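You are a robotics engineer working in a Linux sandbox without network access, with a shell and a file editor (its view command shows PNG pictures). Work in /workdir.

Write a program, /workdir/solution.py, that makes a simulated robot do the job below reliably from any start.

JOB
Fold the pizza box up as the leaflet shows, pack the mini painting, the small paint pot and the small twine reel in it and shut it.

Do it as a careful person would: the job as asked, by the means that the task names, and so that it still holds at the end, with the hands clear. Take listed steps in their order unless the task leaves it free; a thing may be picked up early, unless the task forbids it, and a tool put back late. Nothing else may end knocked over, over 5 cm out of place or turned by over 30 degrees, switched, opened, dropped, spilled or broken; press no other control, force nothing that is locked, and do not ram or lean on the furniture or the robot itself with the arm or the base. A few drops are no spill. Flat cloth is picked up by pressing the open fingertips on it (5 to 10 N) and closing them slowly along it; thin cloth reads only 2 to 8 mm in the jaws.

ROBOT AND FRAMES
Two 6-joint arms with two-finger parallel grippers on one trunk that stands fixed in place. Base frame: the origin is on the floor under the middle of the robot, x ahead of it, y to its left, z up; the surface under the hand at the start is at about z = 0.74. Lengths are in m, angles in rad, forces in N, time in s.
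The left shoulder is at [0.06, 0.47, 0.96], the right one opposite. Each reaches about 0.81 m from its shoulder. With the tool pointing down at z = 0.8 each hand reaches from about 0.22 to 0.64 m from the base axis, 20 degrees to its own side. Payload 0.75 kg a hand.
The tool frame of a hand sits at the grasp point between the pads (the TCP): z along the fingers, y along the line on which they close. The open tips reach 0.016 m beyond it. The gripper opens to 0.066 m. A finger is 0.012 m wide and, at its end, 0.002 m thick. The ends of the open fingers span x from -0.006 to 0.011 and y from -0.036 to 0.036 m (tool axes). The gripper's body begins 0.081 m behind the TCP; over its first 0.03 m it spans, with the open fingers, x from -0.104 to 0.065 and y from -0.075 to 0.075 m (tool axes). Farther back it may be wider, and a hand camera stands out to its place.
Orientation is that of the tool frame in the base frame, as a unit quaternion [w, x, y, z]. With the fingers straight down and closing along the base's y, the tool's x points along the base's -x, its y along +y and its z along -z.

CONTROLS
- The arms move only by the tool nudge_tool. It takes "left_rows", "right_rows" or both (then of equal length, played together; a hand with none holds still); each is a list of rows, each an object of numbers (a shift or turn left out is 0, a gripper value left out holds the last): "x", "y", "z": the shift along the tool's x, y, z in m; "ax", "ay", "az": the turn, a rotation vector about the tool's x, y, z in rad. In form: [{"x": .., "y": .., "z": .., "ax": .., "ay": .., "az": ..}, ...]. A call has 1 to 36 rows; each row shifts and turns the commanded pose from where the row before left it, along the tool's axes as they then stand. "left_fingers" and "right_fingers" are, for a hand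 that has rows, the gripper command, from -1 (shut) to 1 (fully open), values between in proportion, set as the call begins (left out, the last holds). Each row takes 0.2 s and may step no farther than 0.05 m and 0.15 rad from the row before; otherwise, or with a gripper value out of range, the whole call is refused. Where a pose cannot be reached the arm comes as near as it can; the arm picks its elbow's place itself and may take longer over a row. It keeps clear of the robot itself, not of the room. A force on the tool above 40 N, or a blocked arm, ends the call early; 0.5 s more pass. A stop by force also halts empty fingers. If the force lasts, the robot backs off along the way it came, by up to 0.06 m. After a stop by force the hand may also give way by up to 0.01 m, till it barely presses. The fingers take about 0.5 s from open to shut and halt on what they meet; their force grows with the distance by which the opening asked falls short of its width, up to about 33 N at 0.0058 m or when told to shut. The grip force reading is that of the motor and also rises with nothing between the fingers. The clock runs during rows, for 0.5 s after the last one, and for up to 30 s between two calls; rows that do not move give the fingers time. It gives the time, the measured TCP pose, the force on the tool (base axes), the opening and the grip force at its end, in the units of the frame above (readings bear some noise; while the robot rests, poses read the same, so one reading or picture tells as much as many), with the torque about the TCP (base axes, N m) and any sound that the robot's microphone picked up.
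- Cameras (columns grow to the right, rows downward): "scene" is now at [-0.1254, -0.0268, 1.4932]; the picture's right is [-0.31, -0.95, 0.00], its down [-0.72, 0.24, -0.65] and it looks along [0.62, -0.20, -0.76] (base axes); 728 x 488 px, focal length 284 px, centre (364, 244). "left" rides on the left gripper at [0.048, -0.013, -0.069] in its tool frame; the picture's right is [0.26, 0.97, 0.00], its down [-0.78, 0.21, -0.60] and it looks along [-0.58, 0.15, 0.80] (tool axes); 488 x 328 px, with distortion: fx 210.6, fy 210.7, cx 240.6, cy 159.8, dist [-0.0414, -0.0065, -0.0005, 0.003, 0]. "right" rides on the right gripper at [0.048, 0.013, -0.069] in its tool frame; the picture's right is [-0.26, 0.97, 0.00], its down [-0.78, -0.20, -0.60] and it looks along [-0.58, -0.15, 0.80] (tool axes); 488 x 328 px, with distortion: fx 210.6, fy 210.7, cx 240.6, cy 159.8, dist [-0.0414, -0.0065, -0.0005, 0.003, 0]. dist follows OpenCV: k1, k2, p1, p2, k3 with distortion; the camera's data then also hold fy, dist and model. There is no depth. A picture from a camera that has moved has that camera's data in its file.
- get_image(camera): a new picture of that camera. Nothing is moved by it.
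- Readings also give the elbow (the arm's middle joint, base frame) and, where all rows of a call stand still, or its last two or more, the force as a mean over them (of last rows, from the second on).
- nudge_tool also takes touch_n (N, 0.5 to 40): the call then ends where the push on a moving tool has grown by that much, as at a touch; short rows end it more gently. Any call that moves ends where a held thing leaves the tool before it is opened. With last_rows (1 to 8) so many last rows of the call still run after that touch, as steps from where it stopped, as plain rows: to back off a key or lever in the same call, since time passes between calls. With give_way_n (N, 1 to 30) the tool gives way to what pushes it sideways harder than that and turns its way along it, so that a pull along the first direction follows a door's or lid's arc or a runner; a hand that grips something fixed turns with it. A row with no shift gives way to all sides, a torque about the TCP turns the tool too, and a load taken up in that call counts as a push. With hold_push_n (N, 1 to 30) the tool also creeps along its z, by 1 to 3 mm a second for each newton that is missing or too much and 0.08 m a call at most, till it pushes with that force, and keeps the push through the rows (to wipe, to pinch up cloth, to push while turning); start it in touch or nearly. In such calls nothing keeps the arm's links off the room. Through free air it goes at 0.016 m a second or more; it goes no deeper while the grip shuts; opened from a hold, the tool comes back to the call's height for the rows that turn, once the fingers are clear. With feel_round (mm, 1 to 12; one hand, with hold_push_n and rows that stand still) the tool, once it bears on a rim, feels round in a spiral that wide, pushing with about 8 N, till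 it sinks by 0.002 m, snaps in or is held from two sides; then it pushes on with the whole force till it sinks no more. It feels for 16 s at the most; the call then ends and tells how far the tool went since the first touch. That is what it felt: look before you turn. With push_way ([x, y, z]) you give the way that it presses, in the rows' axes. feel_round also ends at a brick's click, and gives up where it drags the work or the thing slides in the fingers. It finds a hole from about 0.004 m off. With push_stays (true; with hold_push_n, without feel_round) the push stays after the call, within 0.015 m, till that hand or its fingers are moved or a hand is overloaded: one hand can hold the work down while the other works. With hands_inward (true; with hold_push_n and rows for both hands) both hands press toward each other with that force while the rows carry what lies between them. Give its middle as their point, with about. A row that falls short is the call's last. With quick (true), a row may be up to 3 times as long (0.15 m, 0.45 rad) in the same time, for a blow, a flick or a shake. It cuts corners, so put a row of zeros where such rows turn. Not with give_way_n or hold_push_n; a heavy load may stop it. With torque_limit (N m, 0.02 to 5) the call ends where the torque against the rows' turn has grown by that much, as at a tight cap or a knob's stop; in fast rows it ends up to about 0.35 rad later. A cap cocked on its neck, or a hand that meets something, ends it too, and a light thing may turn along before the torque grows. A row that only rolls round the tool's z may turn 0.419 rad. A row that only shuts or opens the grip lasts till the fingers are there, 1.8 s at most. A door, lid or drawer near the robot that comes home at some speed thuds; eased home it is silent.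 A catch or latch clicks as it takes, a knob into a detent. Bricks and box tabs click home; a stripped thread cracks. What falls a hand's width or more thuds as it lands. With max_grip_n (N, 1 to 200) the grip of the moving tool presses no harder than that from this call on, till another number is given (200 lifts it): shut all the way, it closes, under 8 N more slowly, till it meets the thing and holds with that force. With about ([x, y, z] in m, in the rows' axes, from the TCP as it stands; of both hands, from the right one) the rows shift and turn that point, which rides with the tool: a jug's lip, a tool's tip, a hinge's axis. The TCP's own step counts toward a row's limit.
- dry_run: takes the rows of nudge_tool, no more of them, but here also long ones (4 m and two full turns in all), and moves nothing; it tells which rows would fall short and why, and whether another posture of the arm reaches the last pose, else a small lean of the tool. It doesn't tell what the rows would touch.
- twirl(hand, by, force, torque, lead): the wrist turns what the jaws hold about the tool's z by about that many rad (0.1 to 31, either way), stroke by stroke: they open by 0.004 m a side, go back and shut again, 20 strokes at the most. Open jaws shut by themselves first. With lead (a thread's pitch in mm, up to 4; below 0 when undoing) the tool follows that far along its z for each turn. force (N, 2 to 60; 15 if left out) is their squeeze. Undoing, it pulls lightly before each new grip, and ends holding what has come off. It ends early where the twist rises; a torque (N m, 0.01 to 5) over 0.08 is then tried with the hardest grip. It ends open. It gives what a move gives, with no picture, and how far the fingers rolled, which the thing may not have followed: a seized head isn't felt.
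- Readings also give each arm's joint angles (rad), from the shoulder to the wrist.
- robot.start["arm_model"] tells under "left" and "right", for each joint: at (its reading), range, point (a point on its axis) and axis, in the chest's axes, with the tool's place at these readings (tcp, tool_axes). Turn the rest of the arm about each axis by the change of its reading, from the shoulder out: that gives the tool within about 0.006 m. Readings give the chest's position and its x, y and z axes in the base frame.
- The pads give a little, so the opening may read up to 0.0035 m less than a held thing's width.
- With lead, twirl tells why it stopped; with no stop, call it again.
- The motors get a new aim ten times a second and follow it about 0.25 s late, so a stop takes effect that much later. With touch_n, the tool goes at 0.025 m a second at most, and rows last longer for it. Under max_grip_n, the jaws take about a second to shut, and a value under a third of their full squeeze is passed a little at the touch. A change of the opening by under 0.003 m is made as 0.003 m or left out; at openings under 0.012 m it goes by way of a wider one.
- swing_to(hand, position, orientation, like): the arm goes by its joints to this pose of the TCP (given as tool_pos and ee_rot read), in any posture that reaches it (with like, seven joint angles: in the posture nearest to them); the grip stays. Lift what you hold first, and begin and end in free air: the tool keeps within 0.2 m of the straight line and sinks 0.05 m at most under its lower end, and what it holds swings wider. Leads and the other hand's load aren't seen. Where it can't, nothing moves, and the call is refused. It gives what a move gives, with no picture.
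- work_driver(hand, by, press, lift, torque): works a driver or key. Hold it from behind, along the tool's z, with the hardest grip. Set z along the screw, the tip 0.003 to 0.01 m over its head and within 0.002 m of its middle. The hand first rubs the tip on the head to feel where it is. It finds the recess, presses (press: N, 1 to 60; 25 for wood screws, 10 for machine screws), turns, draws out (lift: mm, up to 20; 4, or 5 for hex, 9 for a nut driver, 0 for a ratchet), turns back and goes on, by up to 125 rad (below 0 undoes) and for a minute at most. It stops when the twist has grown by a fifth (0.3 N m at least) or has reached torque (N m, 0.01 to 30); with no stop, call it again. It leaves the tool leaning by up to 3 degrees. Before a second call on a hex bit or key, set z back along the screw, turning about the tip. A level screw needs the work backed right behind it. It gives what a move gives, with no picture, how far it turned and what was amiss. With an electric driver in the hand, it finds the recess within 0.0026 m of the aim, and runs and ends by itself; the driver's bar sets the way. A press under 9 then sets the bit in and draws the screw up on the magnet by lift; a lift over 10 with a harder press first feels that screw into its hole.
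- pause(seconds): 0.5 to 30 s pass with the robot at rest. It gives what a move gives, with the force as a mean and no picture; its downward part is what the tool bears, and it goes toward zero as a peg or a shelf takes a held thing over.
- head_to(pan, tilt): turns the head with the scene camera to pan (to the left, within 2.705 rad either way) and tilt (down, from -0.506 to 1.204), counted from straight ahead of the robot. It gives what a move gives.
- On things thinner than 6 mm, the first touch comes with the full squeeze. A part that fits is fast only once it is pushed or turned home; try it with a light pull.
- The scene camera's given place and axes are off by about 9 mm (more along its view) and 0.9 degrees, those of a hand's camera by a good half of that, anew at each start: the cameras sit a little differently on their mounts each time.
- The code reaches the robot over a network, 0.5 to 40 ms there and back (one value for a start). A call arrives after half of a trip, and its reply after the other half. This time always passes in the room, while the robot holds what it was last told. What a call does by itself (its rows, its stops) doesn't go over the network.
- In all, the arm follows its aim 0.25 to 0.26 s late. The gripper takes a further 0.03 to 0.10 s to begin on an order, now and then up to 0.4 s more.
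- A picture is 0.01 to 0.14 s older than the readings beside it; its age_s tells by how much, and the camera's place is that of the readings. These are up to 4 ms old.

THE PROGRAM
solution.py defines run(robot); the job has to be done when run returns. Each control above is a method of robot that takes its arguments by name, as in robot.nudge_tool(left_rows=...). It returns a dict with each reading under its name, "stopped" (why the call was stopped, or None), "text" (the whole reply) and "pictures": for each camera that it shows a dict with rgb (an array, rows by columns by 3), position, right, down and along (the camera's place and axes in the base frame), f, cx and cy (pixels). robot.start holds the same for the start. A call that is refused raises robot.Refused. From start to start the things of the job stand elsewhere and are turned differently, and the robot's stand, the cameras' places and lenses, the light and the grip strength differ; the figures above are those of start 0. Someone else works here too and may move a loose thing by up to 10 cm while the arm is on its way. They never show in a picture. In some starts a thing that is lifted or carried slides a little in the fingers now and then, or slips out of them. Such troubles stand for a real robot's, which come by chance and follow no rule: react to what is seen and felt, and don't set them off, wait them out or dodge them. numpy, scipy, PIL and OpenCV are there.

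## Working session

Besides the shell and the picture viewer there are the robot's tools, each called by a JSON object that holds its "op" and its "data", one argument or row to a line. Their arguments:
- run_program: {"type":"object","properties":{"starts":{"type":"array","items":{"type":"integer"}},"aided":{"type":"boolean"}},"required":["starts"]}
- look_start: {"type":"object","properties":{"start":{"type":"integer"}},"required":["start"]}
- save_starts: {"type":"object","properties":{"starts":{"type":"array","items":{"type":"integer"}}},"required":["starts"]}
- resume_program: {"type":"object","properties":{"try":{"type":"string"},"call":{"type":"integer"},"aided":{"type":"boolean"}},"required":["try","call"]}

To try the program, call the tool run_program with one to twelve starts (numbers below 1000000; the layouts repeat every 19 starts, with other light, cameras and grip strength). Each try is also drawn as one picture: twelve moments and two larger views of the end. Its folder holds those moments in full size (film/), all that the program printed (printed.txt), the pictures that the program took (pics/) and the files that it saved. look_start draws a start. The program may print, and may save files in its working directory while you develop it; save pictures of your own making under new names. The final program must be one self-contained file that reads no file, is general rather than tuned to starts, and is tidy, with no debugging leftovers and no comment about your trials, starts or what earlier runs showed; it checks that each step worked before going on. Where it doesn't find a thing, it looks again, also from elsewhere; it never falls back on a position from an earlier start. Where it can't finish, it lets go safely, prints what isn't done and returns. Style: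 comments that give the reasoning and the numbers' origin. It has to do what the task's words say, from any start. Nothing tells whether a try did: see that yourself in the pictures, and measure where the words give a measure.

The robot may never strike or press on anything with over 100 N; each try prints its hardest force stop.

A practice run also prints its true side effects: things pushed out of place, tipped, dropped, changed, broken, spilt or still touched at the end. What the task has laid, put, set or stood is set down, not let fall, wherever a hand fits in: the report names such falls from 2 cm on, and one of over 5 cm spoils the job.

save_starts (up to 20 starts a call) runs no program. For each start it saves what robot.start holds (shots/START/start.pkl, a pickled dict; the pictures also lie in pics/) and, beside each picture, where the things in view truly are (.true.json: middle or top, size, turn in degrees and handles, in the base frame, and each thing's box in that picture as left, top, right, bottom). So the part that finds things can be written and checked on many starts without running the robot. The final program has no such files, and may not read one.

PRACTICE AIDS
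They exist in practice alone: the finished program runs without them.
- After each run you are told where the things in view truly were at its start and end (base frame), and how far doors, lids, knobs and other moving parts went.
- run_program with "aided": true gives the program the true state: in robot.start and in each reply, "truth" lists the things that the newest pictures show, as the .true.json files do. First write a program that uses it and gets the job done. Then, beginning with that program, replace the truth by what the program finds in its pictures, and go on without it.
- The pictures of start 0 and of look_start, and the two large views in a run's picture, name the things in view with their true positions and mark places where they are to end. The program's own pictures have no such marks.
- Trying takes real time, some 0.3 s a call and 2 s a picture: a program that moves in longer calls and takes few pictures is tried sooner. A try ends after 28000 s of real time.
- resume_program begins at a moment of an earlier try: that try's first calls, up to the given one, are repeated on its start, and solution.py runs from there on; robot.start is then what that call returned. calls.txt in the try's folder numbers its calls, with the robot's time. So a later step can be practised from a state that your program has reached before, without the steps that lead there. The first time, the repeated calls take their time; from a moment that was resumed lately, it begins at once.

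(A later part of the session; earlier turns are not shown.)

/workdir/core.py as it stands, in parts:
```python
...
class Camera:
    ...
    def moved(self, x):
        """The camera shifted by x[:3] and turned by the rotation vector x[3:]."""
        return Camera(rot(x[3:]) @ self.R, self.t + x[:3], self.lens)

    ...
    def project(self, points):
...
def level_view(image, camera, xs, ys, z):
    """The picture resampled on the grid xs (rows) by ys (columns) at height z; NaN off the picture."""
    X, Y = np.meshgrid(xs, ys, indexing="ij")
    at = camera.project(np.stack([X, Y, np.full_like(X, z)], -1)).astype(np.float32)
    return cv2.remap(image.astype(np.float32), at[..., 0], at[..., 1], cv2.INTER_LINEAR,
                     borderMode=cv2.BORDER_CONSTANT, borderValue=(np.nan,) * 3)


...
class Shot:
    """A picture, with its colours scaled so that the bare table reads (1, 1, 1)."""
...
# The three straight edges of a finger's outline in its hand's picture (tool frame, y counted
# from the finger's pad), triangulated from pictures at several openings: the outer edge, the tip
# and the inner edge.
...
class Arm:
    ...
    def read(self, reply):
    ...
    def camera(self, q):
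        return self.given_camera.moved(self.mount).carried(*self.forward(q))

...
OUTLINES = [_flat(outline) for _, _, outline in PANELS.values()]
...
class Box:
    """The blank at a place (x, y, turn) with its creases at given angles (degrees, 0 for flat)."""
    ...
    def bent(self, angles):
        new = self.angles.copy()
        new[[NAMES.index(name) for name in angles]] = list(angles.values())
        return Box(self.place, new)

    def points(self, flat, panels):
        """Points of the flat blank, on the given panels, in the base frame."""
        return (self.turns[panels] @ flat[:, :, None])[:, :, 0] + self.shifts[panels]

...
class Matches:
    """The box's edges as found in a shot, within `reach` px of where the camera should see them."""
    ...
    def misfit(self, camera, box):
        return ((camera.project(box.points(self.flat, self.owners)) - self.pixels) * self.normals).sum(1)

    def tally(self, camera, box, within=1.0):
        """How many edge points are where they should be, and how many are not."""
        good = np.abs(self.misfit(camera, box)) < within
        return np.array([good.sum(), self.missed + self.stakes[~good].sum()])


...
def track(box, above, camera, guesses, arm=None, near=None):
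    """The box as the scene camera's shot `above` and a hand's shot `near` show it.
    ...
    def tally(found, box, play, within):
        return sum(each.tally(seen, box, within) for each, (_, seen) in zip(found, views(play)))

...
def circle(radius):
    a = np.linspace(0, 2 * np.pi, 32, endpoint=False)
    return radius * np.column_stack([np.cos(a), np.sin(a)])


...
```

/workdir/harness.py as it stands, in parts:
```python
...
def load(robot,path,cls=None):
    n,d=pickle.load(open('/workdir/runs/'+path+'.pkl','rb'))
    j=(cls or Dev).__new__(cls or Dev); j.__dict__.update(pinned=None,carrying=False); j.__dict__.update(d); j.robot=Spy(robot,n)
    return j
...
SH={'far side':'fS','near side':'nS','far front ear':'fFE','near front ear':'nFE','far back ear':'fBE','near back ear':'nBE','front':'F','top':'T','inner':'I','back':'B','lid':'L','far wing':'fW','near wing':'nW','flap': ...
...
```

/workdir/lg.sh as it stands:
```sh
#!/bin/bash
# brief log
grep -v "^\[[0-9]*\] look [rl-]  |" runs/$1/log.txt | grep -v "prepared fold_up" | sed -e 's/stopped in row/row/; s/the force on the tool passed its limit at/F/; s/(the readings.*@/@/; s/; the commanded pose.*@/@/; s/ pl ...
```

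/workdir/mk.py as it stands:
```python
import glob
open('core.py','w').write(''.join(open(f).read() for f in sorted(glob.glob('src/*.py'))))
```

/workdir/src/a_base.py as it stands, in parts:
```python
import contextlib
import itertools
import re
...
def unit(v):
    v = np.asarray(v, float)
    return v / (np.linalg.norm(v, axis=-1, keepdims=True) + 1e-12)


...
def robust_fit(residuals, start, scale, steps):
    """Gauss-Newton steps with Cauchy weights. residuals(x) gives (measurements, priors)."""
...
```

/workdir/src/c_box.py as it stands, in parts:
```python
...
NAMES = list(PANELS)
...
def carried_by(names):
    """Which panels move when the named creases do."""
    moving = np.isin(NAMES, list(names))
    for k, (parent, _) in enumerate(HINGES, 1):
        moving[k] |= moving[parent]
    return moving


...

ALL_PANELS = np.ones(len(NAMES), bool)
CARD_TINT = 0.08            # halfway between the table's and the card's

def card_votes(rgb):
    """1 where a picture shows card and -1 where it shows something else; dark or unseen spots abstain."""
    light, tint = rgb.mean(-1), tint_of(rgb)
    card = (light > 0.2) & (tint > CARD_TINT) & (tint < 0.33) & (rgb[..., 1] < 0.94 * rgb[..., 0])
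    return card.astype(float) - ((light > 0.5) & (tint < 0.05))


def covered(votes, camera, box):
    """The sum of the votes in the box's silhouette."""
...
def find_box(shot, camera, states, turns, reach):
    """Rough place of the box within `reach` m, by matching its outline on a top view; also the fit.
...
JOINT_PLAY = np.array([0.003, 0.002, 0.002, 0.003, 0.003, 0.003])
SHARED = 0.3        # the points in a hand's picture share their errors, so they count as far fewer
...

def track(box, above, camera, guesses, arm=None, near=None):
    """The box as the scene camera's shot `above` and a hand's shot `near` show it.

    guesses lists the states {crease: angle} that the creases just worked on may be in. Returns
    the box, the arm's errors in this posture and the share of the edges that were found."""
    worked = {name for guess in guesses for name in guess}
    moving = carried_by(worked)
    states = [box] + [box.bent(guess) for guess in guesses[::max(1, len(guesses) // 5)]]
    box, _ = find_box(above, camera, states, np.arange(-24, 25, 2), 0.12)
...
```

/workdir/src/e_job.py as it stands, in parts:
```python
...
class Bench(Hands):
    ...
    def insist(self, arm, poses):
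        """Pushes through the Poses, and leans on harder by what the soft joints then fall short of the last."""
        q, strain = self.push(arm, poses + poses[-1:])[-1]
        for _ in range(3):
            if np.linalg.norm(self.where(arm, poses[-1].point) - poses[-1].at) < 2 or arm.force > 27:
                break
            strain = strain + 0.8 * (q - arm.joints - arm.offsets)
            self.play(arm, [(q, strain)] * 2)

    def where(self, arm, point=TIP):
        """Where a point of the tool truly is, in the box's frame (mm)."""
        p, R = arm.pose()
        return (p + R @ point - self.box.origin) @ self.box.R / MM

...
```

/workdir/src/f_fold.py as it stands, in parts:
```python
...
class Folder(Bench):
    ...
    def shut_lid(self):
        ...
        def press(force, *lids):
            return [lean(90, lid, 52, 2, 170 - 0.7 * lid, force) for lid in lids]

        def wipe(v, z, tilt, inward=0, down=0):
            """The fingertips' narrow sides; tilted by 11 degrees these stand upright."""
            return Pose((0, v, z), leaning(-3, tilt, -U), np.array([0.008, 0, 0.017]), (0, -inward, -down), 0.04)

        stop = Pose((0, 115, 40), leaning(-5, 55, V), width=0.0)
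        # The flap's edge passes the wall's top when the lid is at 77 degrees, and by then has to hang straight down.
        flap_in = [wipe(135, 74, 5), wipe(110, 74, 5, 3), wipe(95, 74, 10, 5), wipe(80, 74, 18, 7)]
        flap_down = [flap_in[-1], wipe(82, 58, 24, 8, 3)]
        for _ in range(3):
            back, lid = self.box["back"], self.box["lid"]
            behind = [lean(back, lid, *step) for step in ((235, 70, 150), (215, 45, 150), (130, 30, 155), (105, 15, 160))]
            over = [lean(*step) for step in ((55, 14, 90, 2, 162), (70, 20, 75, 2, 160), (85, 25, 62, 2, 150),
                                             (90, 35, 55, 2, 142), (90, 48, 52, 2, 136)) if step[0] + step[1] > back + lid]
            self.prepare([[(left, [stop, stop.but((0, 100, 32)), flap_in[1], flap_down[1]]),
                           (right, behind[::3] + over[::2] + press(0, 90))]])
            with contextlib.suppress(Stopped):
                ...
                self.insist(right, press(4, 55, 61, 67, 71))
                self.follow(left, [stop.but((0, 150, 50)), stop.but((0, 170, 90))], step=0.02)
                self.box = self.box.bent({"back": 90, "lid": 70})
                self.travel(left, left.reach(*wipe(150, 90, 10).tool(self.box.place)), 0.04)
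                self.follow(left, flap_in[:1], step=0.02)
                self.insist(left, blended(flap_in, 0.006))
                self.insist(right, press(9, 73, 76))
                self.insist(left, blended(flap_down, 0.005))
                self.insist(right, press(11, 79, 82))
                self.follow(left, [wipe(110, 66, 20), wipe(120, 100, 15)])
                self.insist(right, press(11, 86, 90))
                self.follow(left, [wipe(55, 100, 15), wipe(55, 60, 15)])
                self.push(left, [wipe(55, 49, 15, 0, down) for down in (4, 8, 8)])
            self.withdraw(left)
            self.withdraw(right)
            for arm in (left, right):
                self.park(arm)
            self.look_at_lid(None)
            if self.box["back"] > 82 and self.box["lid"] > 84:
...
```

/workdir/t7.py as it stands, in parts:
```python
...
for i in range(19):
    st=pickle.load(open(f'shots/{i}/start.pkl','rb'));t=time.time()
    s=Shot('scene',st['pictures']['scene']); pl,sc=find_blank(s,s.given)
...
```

```bash
cd /workdir; ./lg.sh 098_start18 220 | head -90
```

```text
from 096_start18/ck_back
[773] shift clamp [91.6 0. 28. ] from [355. -62. -4.] to [ 336. -172. -8.]
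[784] look - fBE=99(+7) | at [ 339. -160. -9.] share 0.83
[787] look l T=76(-4) | at [ 339. -160. -9.] share 0.84
[792] look r fBE=98(+6) T=75(-5) | at [ 339. -160. -9.] share 0.82
[793] prepared shut_lid: 0 rooms [12.2] box 12.2
 [794] shut_lid:1790 l [ 0. 100. 32.] [ 0. 100. 32.] miss [ 0. 0. -0.] w0 F [-5. 4. 3.] g26 | box [-3. 0. 0.] z0
 [796] shut_lid:1791 r [ 1. -221. 91.] [ 2. -242. 35.] miss [ 1. -0. -0.] w60 F [ 2. -2. 2.] g0 | box [-3. 0. 0.] z0
 [798] shut_lid:1792 r [ 2. -59. 88.] [ 2. -101. 44.] miss [2. 0. 2.] w60 F [-2. -1. -2.] g1 | B=90.6 L=43.7 box [-3. 1. 0.] z0
 [800] insist:1214 r [ -0. -49. 67.] [ -1. -101. 37.] miss [-1. -1. -1.] w60 F [ 1. -1. -2.] g0 | L=69.9 fW=87.0 box [-3. 1. 0.] z0
 [802] shut_lid:1794 l [ -0. 171. 88.] [ -0. 171. 88.] miss [-0. 1. -2.] w0 F [ 6. -4. -5.] g26 | box [-3. 1. 0.] z0
 [805] shut_lid:1797 l [-21. 143. 73.] [ 19. 143. 75.] miss [-1. 2. 0.] w40 F [-7. 7. 1.] g0 | L=68.5 box [-4. 3. 0.] z0
 [807] insist:1214 l [-29. 76. 71.] [11. 76. 73.] miss [-9. -9. -1.] w40 F [ 13. -11. -6.] g0 | L=63.0 P=122.7 box [-5. 6. 2.] z0
 [809] insist:1219 l [-30. 77. 74.] [10. 77. 75.] miss [-10. -8. 2.] w40 F [-0. 2. -6.] g0 | P=121.1 box [-5. 7. 2.] z0
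 [811] insist:1219 l [-29. 78. 74.] [11. 78. 76.] miss [-9. -7. 3.] w40 F [ 4. -5. -4.] g0 | box [-4. 7. 2.] z0
 [813] insist:1219 l [-22. 82. 76.] [18. 83. 78.] miss [-2. -3. 5.] w40 F [-3. 2. -3.] g0 | P=113.0 box [-3. 7. 1.] z0
 [815] insist:1214 r [ 1. -46. 64.] [ -0. -100. 37.] miss [ 0. -0. -0.] w60 F [-5. -7. 18.] g2 | B=87.0 L=76.9 P=114.8 box [-3. 5. 0.] z0
 [817] insist:1214 l [-24. 81. 52.] [17. 82. 54.] miss [-4. -5. -3.] w40 F [10. -3. -1.] g1 | fBE=89.3 nBE=89.3 L=85.3 P=112.8 box [-8. -3. 2.] z0
 [819] insist:1219 l [-25. 81. 52.] [16. 82. 54.] miss [-5. -5. -3.] w40 F [ 9. -5. -5.] g2 | box [-8. -3. 2.] z0
 [821] insist:1219 l [-26. 82. 53.] [15. 83. 55.] miss [-5. -4. -2.] w40 F [12. -9. -6.] g1 | box [-9. -3. 3.] z0
 [823] insist:1219 l [-27. 85. 54.] [13. 85. 55.] miss [-6. -2. -1.] w40 F [ 1. 2. -5.] g0 | P=108.5 box [-9. -3. 3.] z0
 [825] insist:1214 r [ -3. -51. 53.] [ -3. -106. 31.] miss [-3. -5. -5.] w60 F [-4. -6. 6.] g0 | L=90.2 P=88.8 box [-8. -7. 0.] z0
 [827] insist:1219 r [ -2. -49. 54.] [ -2. -105. 31.] miss [-2. -4. -5.] w60 F [-6. -6. 1.] g1 | box [-7. -6. 1.] z1
 [829] insist:1219 r [ -2. -48. 54.] [ -1. -104. 32.] miss [-1. -3. -4.] w61 F [-2. -6. 0.] g2 | box [-8. -5. 2.] z1
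 [831] insist:1219 r [ 0. -46. 56.] [ 0. -102. 33.] miss [ 0. -1. -3.] w61 F [-1. -6. -3.] g3 | box [-9. -4. 3.] z1
 [833] shut_lid:1802 l [-19. 126. 98.] [ 21. 127. 100.] miss [1. 1. 1.] w40 F [ 1. -1. -5.] g0 | box [-11. 2. 3.] z0
 [835] insist:1214 r [ -3. -46. 49.] [ -4. -104. 32.] miss [-3. -1. -2.] w60 F [-2. -2. 7.] g1 | L=94.3 P=85.4 box [-11. 1. 3.] z0
 [837] insist:1219 r [ -3. -46. 49.] [ -3. -104. 32.] miss [-3. -2. -2.] w60 F [-2. -1. 4.] g1 | box [-11. 1. 3.] z0
 [839] insist:1219 r [ -3. -46. 49.] [ -3. -104. 32.] miss [-3. -1. -2.] w60 F [-3. -2. 6.] g0 | box [-11. 1. 3.] z0
 [841] insist:1219 r [ -1. -45. 50.] [ -1. -102. 32.] miss [-1. -0. -2.] w60 F [-1. -0. 1.] g0 | box [-11. 1. 3.] z0
 [843] shut_lid:1804 l [-20. 60. 56.] [20. 61. 58.] miss [ 0. 0. -2.] w40 F [ 1. -1. 2.] g0 | box [-11. 1. 3.] z0
 [845] shut_lid:1805 l [-21. 62. 46.] [19. 63. 47.] miss [-1. 2. -1.] w40 F [ 3. -3. 10.] g0 | nS=89.6 box [-11. 1. 3.] z0
[851] look - nS=85(-4) fBE=98(+9)!! nBE=94(+4) F=85(-4) T=75(-5) B=85 L=84(-11)!! P=84 | at [ 321. -150. 2.] share 0.48
[852] look - nS=85(-4) fBE=98(+9)!! nBE=94(+4) T=75(-5) B=83(-4) L=86(-9)!! P=82(-3) | at [ 321. -149. 2.] share 0.48
[853] look - nS=85(-4) fBE=98(+9)!! nBE=94(+4) T=75(-5) B=83(-4) L=86(-9)!! P=82(-3) | at [ 321. -149. 2.] share 0.49
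FAILED in lid Stuck('the box is not as it should look') 
[854] end fS=90 nS=90 nFE=90 fBE=90 nBE=90 F=90 T=80 I=99 B=88 L=95 fW=88 nW=88 P=85 [ 329. -157. -6.]
```

```bash
cd /workdir; grep -l "look_" *.py; cat tr.py | head -60
```

```text
core.py
harness.py
ra.py
import numpy as np, json
from scipy.optimize import least_squares
PIV={'pizza box':(0,0),'pizza box front wall':(0,120.5),'pizza box inner wall':(0,174.7),'pizza box wall top':(0,147.6),'pizza box lid':(0,-236),'pizza box lid flap':(0,-347.5),'pizza box left side':(115.7,0),'pizza box right side':(-115.7,0),'pizza box back wall':(0,-120.5)}
def flat_truth(T):
    A=np.array([PIV[k] for k in PIV if k in T])/1000;B=np.array([T[k]['centre'][:2] for k in PIV if k in T])
    f=lambda x:(A@np.array([[np.cos(x[2]),np.sin(x[2])],[-np.sin(x[2]),np.cos(x[2])]])+x[:2]-B).ravel()
    return least_squares(f,[0.3,0,0]).x
def start_truth(i):
    T={}
    for c in ['left','right','scene']:
        for t in json.load(open(f'/workdir/shots/{i}/pics/000_{c}.true.json'))['things']: T[t['name']]=t
    return T
```

```bash
cd /workdir; cat rl.py; cat > ov.py <<'EOF'
"""re-run the tracker on saved looks and draw: ov.py file [file...]"""
import sys,pickle,numpy as np,cv2,core
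from core import *
from harness import SH
np.set_printoptions(precision=1,suppress=True,linewidth=200)
def loadlook(f):
    d=pickle.load(open(f,'rb')); above=Shot('scene',d['above']); cam=above.given.moved(d['err'])
    near=Shot(d['arm'].name,*d['near']) if d['arm'] else None
    return d,above,cam,near
def draw(d,above,cam,box,k=4):
    c=cam.project(np.array([*box.place[:2],0.78])+box.R@[0,-0.05,0]); x0,y0=(c-[110,90]).astype(int)
    im=cv2.resize(d['above']['rgb'][max(y0,0):y0+160,x0:x0+220,::-1],None,fx=k,fy=k,interpolation=cv2.INTER_CUBIC); y0=max(y0,0)
    m=Matches(above,cam,box,1.5); at=cam.project(box.points(m.flat,m.owners)); good=np.abs(m.misfit(cam,box))<1
    for kk,o in enumerate(OUTLINES):
        p=((cam.project(box.points(o,[kk]*len(o)))-[x0,y0]+0.5)*k).astype(np.int32); cv2.polylines(im,[p],True,(255,120,0),1)
    for p,g in zip(at,good): cv2.circle(im,tuple(((p-[x0,y0]+0.5)*k).astype(int).tolist()),2,(0,200,0) if g else (0,0,255),-1)
    return cv2.copyMakeBorder(im,0,160*k-im.shape[0],0,220*k-im.shape[1],0),m.tally(cam,box)
def truthbox(d):
    tp,ta=d['truth']; return Box(tp+(d['gauge'] if d['gauge'] is not None else 0)/np.array([1000,1000,57.3]),d['box'][1]).bent(ta)
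if __name__=='__main__':
  ims=[]
  for f in sys.argv[1:]:
    d,above,cam,near=loadlook(f); b,play,share=track(Box(*d['box']),above,cam,d['guesses'],d['arm'],near); t=truthbox(d)
    print(f,'share %.2f'%share,(b.place-t.place)*[1000,1000,57.3],' '.join('%s=%.0f(%+.0f)'%(SH[k],b[k],b[k]-t[k]) for k in SH if abs(b[k]-t[k])>3))
    (a,ta),(c,tc)=draw(d,above,cam,b),draw(d,above,cam,t); print(ta,tc); ims.append(np.hstack([a,c]))
  cv2.imwrite('tmp/ov.png',np.vstack(ims))
EOF
python3 ov.py runs/098_start18/look_0851.pkl runs/097_start18/look_0823.pkl
```

```text
"""replay looks offline"""
import sys,pickle,glob,numpy as np,cv2,time
from core import *
np.set_printoptions(precision=1,suppress=True,linewidth=200)
def loadlook(f):
    d=pickle.load(open(f,'rb')); above=Shot('scene',d['above']); cam=above.given.moved(d['err'])
    arm=d['arm']; near=Shot(arm.name,*d['near']) if arm else None
    return d,Box(*d['box']),above,cam,arm,near
def truebox(d):
    tp,ta=d['truth']; g=d['gauge'] if d['gauge'] is not None else np.zeros(3)
    return Box(tp+g/[1000,1000,57.3]).bent(ta)
def overlay(shot,cam,boxes,k=2,crop=None):
    im=cv2.resize(np.clip(shot.rgb[...,::-1]*190,0,255).astype(np.uint8),None,fx=k,fy=k,interpolation=cv2.INTER_CUBIC)
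    for b,c in zip(boxes,((0,0,255),(0,200,0),(255,0,0))):
        P=b.points(EDGES[0],EDGES[2]); P=P[(b.cast(cam.t,P-cam.t)[1]>0.985)&(cam.depth(P)>0.02)]
        for p in cam.project(P): 
            if np.abs(p).max()<3000: cv2.circle(im,tuple(np.round((p+0.5)*k-0.5).astype(int)),1,c,-1)
    if crop is not None:
        c=(cam.project(crop)*k).astype(int); x0=max(0,c[0]-488); y0=max(0,c[1]-328); im=im[y0:y0+656,x0:x0+976]
        im=cv2.copyMakeBorder(im,0,656-im.shape[0],0,976-im.shape[1],0)
    return im
def show(f,out=None):
    d,box,above,cam,arm,near=loadlook(f)
    b,play,share=out or track(box,above,cam,d['guesses'],arm,near)
    T=truebox(d); print((b.place-T.place)*[1000,1000,57.3],b.angles-T.angles,share,play*1e3)
    ims=[overlay(above,cam,[b,T],4,b.origin+[0,-0.06,0])]
    if arm: ims.append(overlay(near,arm.camera(near.joints+arm.usual_offsets+play),[b,T])[::-1,::-1])
    cv2.imwrite('tmp/m.png',np.hstack(ims))
if __name__=='__main__': show(sys.argv[1])
runs/098_start18/look_0851.pkl share 0.48 [-10.    7.1   7.9] nS=85(-4) fBE=98(+9) nBE=94(+4) F=85(-4) T=75(-5) L=84(-11)
[106.  121.6] [200.  79.]
runs/097_start18/look_0823.pkl share 0.76 [1.8 0.  0.7] nS=84(-5) fBE=98(+9) nBE=94(+5) T=75(-5) P=88(+47)
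[363.  108.8] [378.  101.4]
```

View /workdir/tmp/ov.png

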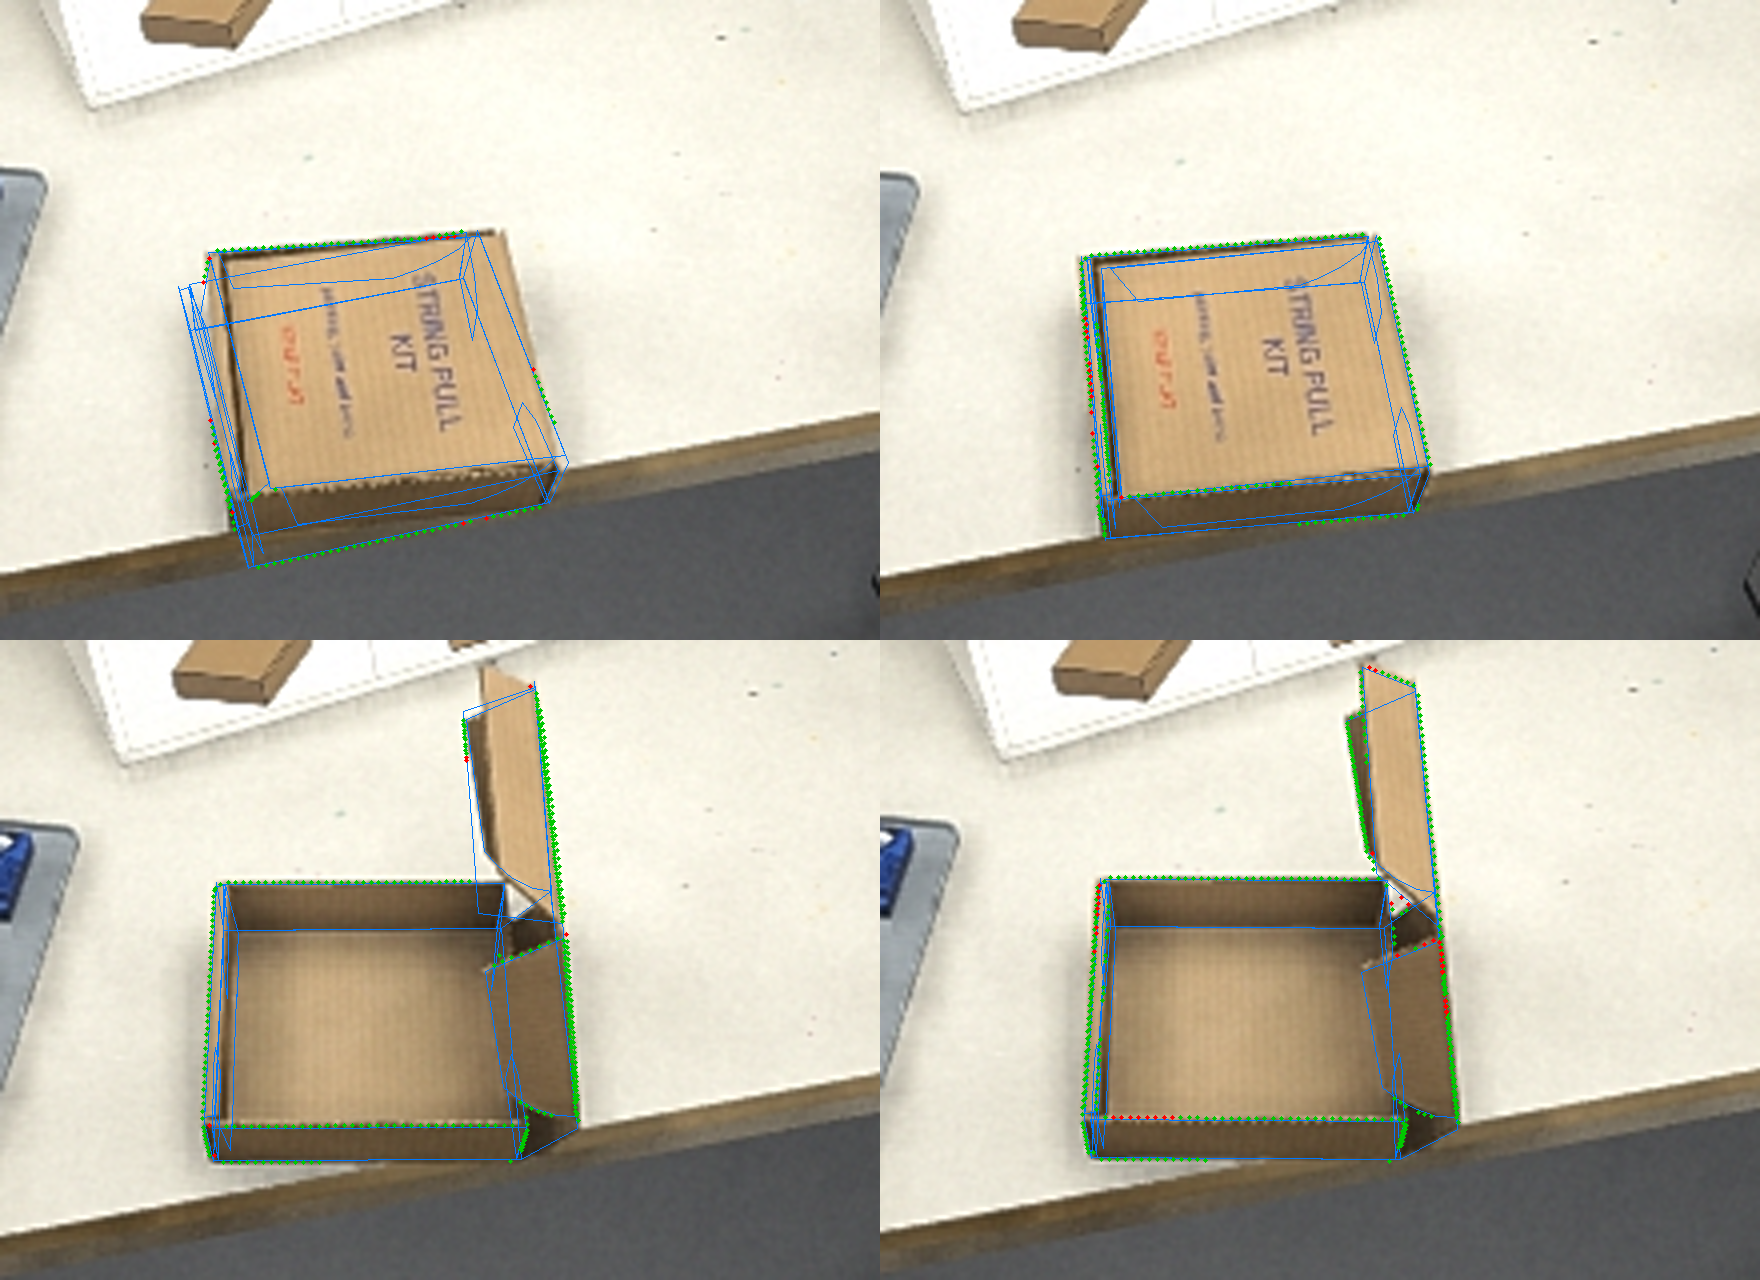

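```bash
cd /workdir; python3 - <<'EOF'
s=open('src/c_box.py').read()
a=s.index('def track(')
s=s[:a]+'''LOCKED = {"front", "top", "inner", "far side", "near side", "far front ear", "near front ear"}     # by the tabs


def track(box, above, camera, guesses, arm=None, near=None):
    """The box as the scene camera's shot `above` and a hand's shot `near` show it.

    guesses lists the states {crease: angle} that the creases just worked on may be in. Returns
    the box, the arm's errors in this posture and the share of the edges that were found."""
    worked = {name for guess in guesses for name in guess}
    moving = carried_by(worked)
    # Folded creases give by some degrees when their neighbours are worked on; flat and locked ones don't.
    giving = moving | (box.angles != 0) & ~(np.isin(NAMES, list(LOCKED)) & (box["top"] + box["inner"] > 175))
    # Edges that are found say nothing of card that is left unexplained: 8 px of that count as one edge point.
    votes = card_votes(above.rgb) / 8

    def matches(box, play, reach, panels):
        # A pixel of the scene camera covers about three of a hand's.
        return [Matches(shot, seen, box, reach * k, panels) for k, (shot, seen) in zip((1, 2), views(play))]

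    def views(play):
        return [(above, camera)] + ([(near, arm.camera(near.joints + arm.usual_offsets + play))] if arm else [])

    def judged(found, box, play, within):
        good, bad = sum(each.tally(seen, box, within) for each, (_, seen) in zip(found, views(play)))
        return Fit(good - bad + covered(votes, camera, box), box, play, good / (good + bad + 1))

    def refine(box, play, reaches, panels):
        loose = np.flatnonzero(panels & giving)
        spread = np.r_[0.05, 0.05, 0.2, [0.2 if NAMES[k] in worked else 0.05 for k in loose], JOINT_PLAY]
        before = np.r_[box.place, np.radians(box.angles[loose]), np.zeros(6)]
        x = np.r_[before[:-6], play]

        def state(x):
            angles = box.angles.copy()
            angles[loose] = np.degrees(x[3:-6])
            return Box(x[:3], angles), x[-6:]

        def residuals(x):
            now, play = state(x)
            r = [weight * each.misfit(seen, now) for weight, each, (_, seen) in zip((1, 2 * SHARED), found, views(play))]
            return np.concatenate(r), (x - before) / spread

        for reach in reaches:
            found = matches(*state(x), reach, panels)
            x = robust_fit(residuals, x, max(0.4, reach / 4), 3)
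        return judged(found, *state(x), 1.0)

    def fit_at(place):
        _, placed, play, _ = refine(Box(place, box.angles), np.zeros(6), (4, 2), ~moving)
        # Seen from one side, two angles of a panel can give nearly the same outline: try up to three.
        ranked = sorted((placed.bent(guess) for guess in guesses),
                        key=lambda bent: -judged(matches(bent, play, 1.5, moving), bent, play, 3.0).score)
        starts = []
        for bent in ranked or [placed]:
            if len(starts) < 3 and all(np.abs(bent.angles - other.angles).max() > 15 for other in starts):
                starts.append(bent)
        return max((refine(start, play, (3, 2, 1.5), ALL_PANELS) for start in starts), key=lambda fit: fit.score)

    turns = np.arange(-24, 25, 2)
    states = [box] + [box.bent(guess) for guess in guesses[::max(1, len(guesses) // 5)]]
    fits = [fit_at(find_box(above, camera, states, turns, 0.12)[0].place)]
    if fits[0].share < 0.8:     # something else that is brown, like the table's edge, may have misled it
        found = Box(box.place, fits[0].box.angles)
        fits += [fit_at(box.place), refine(find_box(above, camera, [found], turns, 0.12)[0], np.zeros(6), (4, 2, 1.5), ALL_PANELS)]
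    return max(fits, key=lambda fit: fit.score)[1:]
'''
s=s.replace('''ALL_PANELS = np.ones(len(NAMES), bool)
''','''Fit = collections.namedtuple("Fit", "score box play share")
ALL_PANELS = np.ones(len(NAMES), bool)
''')
open('src/c_box.py','w').write(s)
s=open('src/a_base.py').read()
s=s.replace('import contextlib\n','import collections\nimport contextlib\n')
open('src/a_base.py','w').write(s)

s=open('src/e_job.py').read()
s=s.replace('''            if np.linalg.norm(self.where(arm, poses[-1].point) - poses[-1].at) < 2 or arm.force > 27:
''','''            short = (poses[-1].at - self.where(arm, poses[-1].point)) @ unit(poses[-1].force)
            if short < 1.5 or arm.force > 27:
''')
open('src/e_job.py','w').write(s)
s=open('src/f_fold.py').read()
s=s.replace('''flap_in = [wipe(135, 74, 5), wipe(110, 74, 5, 3), wipe(95, 74, 10, 5), wipe(80, 74, 18, 7)]
        flap_down = [flap_in[-1], wipe(82, 58, 24, 8, 3)]''','''flap_in = [wipe(135, 74, 5), wipe(110, 74, 5, 2), wipe(95, 74, 10, 3), wipe(80, 74, 18, 4.5)]
        flap_down = [flap_in[-1], wipe(82, 59, 24, 6.5, 2)]''')
s=s.replace('''self.insist(right, press(11, 79, 82))''','''self.insist(right, press(8, 80, 83))''').replace("self.insist(right, press(11, 86, 90))","self.insist(right, press(9, 86, 90))")
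open('src/f_fold.py','w').write(s)
EOF
python3 mk.py; python3 ov.py runs/098_start18/look_0851.pkl runs/097_start18/look_0823.pkl runs/096_start18/look_081[158].pkl; ls runs/067_start*/; ls runs/085_start1/*.pkl | head -5; cat shots/0/pics/000_scene.true.json | python3 -c "
import json,sys
for t in json.load(sys.stdin)['things']:
    if 'pizza' not in t['name'] or 'inside' in t['name']: print(t)"
```

```text
runs/098_start18/look_0851.pkl share 0.77 [ 0.5 -2.2  0.3] nS=85(-4) fBE=98(+9) nBE=94(+4) F=84(-5) T=75(-5) L=87(-7)
[212.   38.6] [200.  79.]
runs/097_start18/look_0823.pkl share 0.77 [ 0.8 -0.6  0.5] fBE=98(+9) nBE=94(+5) T=76(-4) P=89(+48)
[355. 107.] [378.  101.4]
runs/096_start18/look_0811.pkl share 0.77 [ 0.5 -0.8 -0.4] fBE=96(+7) nBE=94(+5) T=76(-4) P=90(+49)
[352.  103.6] [404.   73.8]
runs/096_start18/look_0815.pkl share 0.59 [-2.9 -8.1  0.5] fBE=99(+11) nBE=94(+4) F=83(-7) T=76(-4) B=48(+32) L=55(-35) fW=82(-4)
[197.  180.4] [338.  116.6]
runs/096_start18/look_0818.pkl share 0.26 [  9.1 -58.6 -20.6] nS=82(-6) fBE=98(+9) nBE=94(+4) T=76(-4) B=57(+20) P=86(+33)
[ 55. 161.] [343.  61.]
runs/067_start0/:
calls.txt
ck_cal.pkl
film
film.png
pics
printed.txt
scene.pkl
solution.py

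runs/067_start1/:
calls.txt
ck_cal.pkl
film
film.png
pics
printed.txt
scene.pkl
solution.py

runs/067_start2/:
calls.txt
ck_cal.pkl
film
film.png
pics
printed.txt
scene.pkl
solution.py

runs/067_start3/:
calls.txt
ck_cal.pkl
film
film.png
pics
printed.txt
scene.pkl
solution.py

runs/067_start4/:
calls.txt
ck_cal.pkl
film
film.png
pics
printed.txt
scene.pkl
solution.py

runs/067_start5/:
calls.txt
ck_cal.pkl
film
film.png
pics
printed.txt
scene.pkl
solution.py

runs/067_start6/:
calls.txt
ck_cal.pkl
film
film.png
pics
printed.txt
scene.pkl
solution.py

runs/067_start7/:
calls.txt
ck_cal.pkl
film
film.png
pics
printed.txt
scene.pkl
solution.py

runs/067_start8/:
calls.txt
ck_cal.pkl
film
film.png
pics
printed.txt
scene.pkl
solution.py

runs/067_start9/:
calls.txt
ck_cal.pkl
film
film.png
pics
printed.txt
scene.pkl
solution.py
runs/085_start1/ck_cal.pkl
runs/085_start1/ck_e1.pkl
runs/085_start1/ck_e2.pkl
runs/085_start1/ck_e3.pkl
runs/085_start1/ck_e4.pkl
{'name': 'mini painting', 'centre': [0.451, 0.087, 0.752], 'size': [0.05, 0.07, 0.017], 'yaw': -99.0, 'tilt': 0, 'foot_top_z': [0.744, 0.761], 'box': [257, 260, 276, 283]}
{'name': 'pizza box inside', 'top': [0.373, -0.219, 0.743], 'size': [0.156, 0.156], 'yaw': -175.0}
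{'name': 'small paint pot', 'centre': [0.362, 0.102, 0.754], 'size': [0.045, 0.045, 0.021], 'yaw': -99.0, 'tilt': 0, 'foot_top_z': [0.744, 0.765], 'box': [256, 288, 273, 304]}
{'name': 'small twine reel', 'centre': [0.285, 0.115, 0.754], 'size': [0.044, 0.044, 0.02], 'yaw': -99.0, 'tilt': 0, 'foot_top_z': [0.744, 0.764], 'box': [254, 312, 272, 330]}
{'name': 'kit tray', 'centre': [0.372, 0.1, 0.745], 'size': [0.11, 0.27, 0.011], 'yaw': -99.0, 'tilt': 0, 'foot_top_z': [0.74, 0.751], 'box': [241, 256, 286, 341]}
```

```bash
cd /workdir; cat > t15.py <<'EOF'
import pickle,json,numpy as np,cv2
from core import *
ims=[]
for i in range(19):
    s=pickle.load(open(f'shots/{i}/start.pkl','rb')); sh=Shot('scene',s['pictures']['scene'])
    T={t['name']:t for t in json.load(open(f'shots/{i}/pics/000_scene.true.json'))['things']}
    c=T['kit tray']['centre'] if 'kit tray' in T else [0.45,0.2]
    xs=c[0]+np.arange(0.17,-0.17,-0.001); ys=c[1]+np.arange(0.13,-0.13,-0.001)
    v=np.nan_to_num(level_view(sh.rgb,sh.given,xs,ys,0.76))
    im=np.clip(v[...,::-1]*180,0,255).astype(np.uint8).copy(); cv2.putText(im,str(i),(4,16),0,0.6,(0,0,255),2); ims.append(im[:340,:260])
    print(i,[(n[-4:],T[n]['centre'][:2],T[n]['yaw']) for n in ('mini painting','small paint pot','small twine reel') if n in T])
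ims+=[ims[0]*0]*2
cv2.imwrite('tmp/m.png',np.vstack([np.hstack(ims[i:i+7]) for i in range(0,21,7)]))
EOF
python3 t15.py
```

```text
0 [('ting', [0.451, 0.087], -99.0), (' pot', [0.362, 0.102], -99.0), ('reel', [0.285, 0.115], -99.0)]
1 [('ting', [0.514, 0.237], -102.0), (' pot', [0.426, 0.255], -102.0), ('reel', [0.35, 0.271], -102.0)]
2 [('ting', [0.394, 0.238], 107.0), (' pot', [0.48, 0.264], 107.0), ('reel', [0.555, 0.286], 107.0)]
3 [('ting', [0.332, 0.159], 97.0), (' pot', [0.421, 0.169], 97.0), ('reel', [0.499, 0.178], 97.0)]
4 [('ting', [0.441, 0.211], -85.0), (' pot', [0.351, 0.203], -85.0), ('reel', [0.273, 0.196], -85.0)]
5 [('ting', [0.38, 0.159], 73.0), (' pot', [0.466, 0.133], 73.0), ('reel', [0.541, 0.111], 73.0)]
6 [('ting', [0.47, 0.118], 88.0), (' pot', [0.56, 0.116], 88.0), ('reel', [0.638, 0.114], 88.0)]
7 [('ting', [0.442, 0.168], -75.0), (' pot', [0.355, 0.145], -75.0), ('reel', [0.28, 0.125], -75.0)]
8 [('ting', [0.554, 0.287], -93.0), (' pot', [0.464, 0.293], -93.0), ('reel', [0.386, 0.297], -93.0)]
9 [('ting', [0.389, 0.245], 104.0), (' pot', [0.477, 0.266], 104.0), ('reel', [0.552, 0.285], 104.0)]
10 [('ting', [0.401, 0.235], 72.0), (' pot', [0.487, 0.207], 72.0), ('reel', [0.561, 0.183], 72.0)]
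11 [('ting', [0.508, 0.11], -86.0), (' pot', [0.418, 0.103], -86.0), ('reel', [0.34, 0.097], -86.0)]
12 [('ting', [0.455, 0.193], -92.0), (' pot', [0.365, 0.197], -92.0), ('reel', [0.288, 0.199], -92.0)]
13 [('ting', [0.361, 0.185], 99.0), (' pot', [0.45, 0.2], 99.0), ('reel', [0.527, 0.213], 99.0)]
14 [('ting', [0.564, 0.121], -72.0), (' pot', [0.478, 0.093], -72.0), ('reel', [0.404, 0.069], -72.0)]
15 [('ting', [0.3, 0.265], 92.0), (' pot', [0.39, 0.268], 92.0), ('reel', [0.468, 0.27], 92.0)]
16 [('ting', [0.573, 0.232], -118.0), (' pot', [0.494, 0.275], -118.0), ('reel', [0.425, 0.312], -118.0)]
17 [('ting', [0.482, 0.257], -97.0), (' pot', [0.393, 0.267], -97.0), ('reel', [0.315, 0.277], -97.0)]
18 [('ting', [0.53, 0.095], -110.0), (' pot', [0.445, 0.125], -110.0), ('reel', [0.372, 0.152], -110.0)]
```

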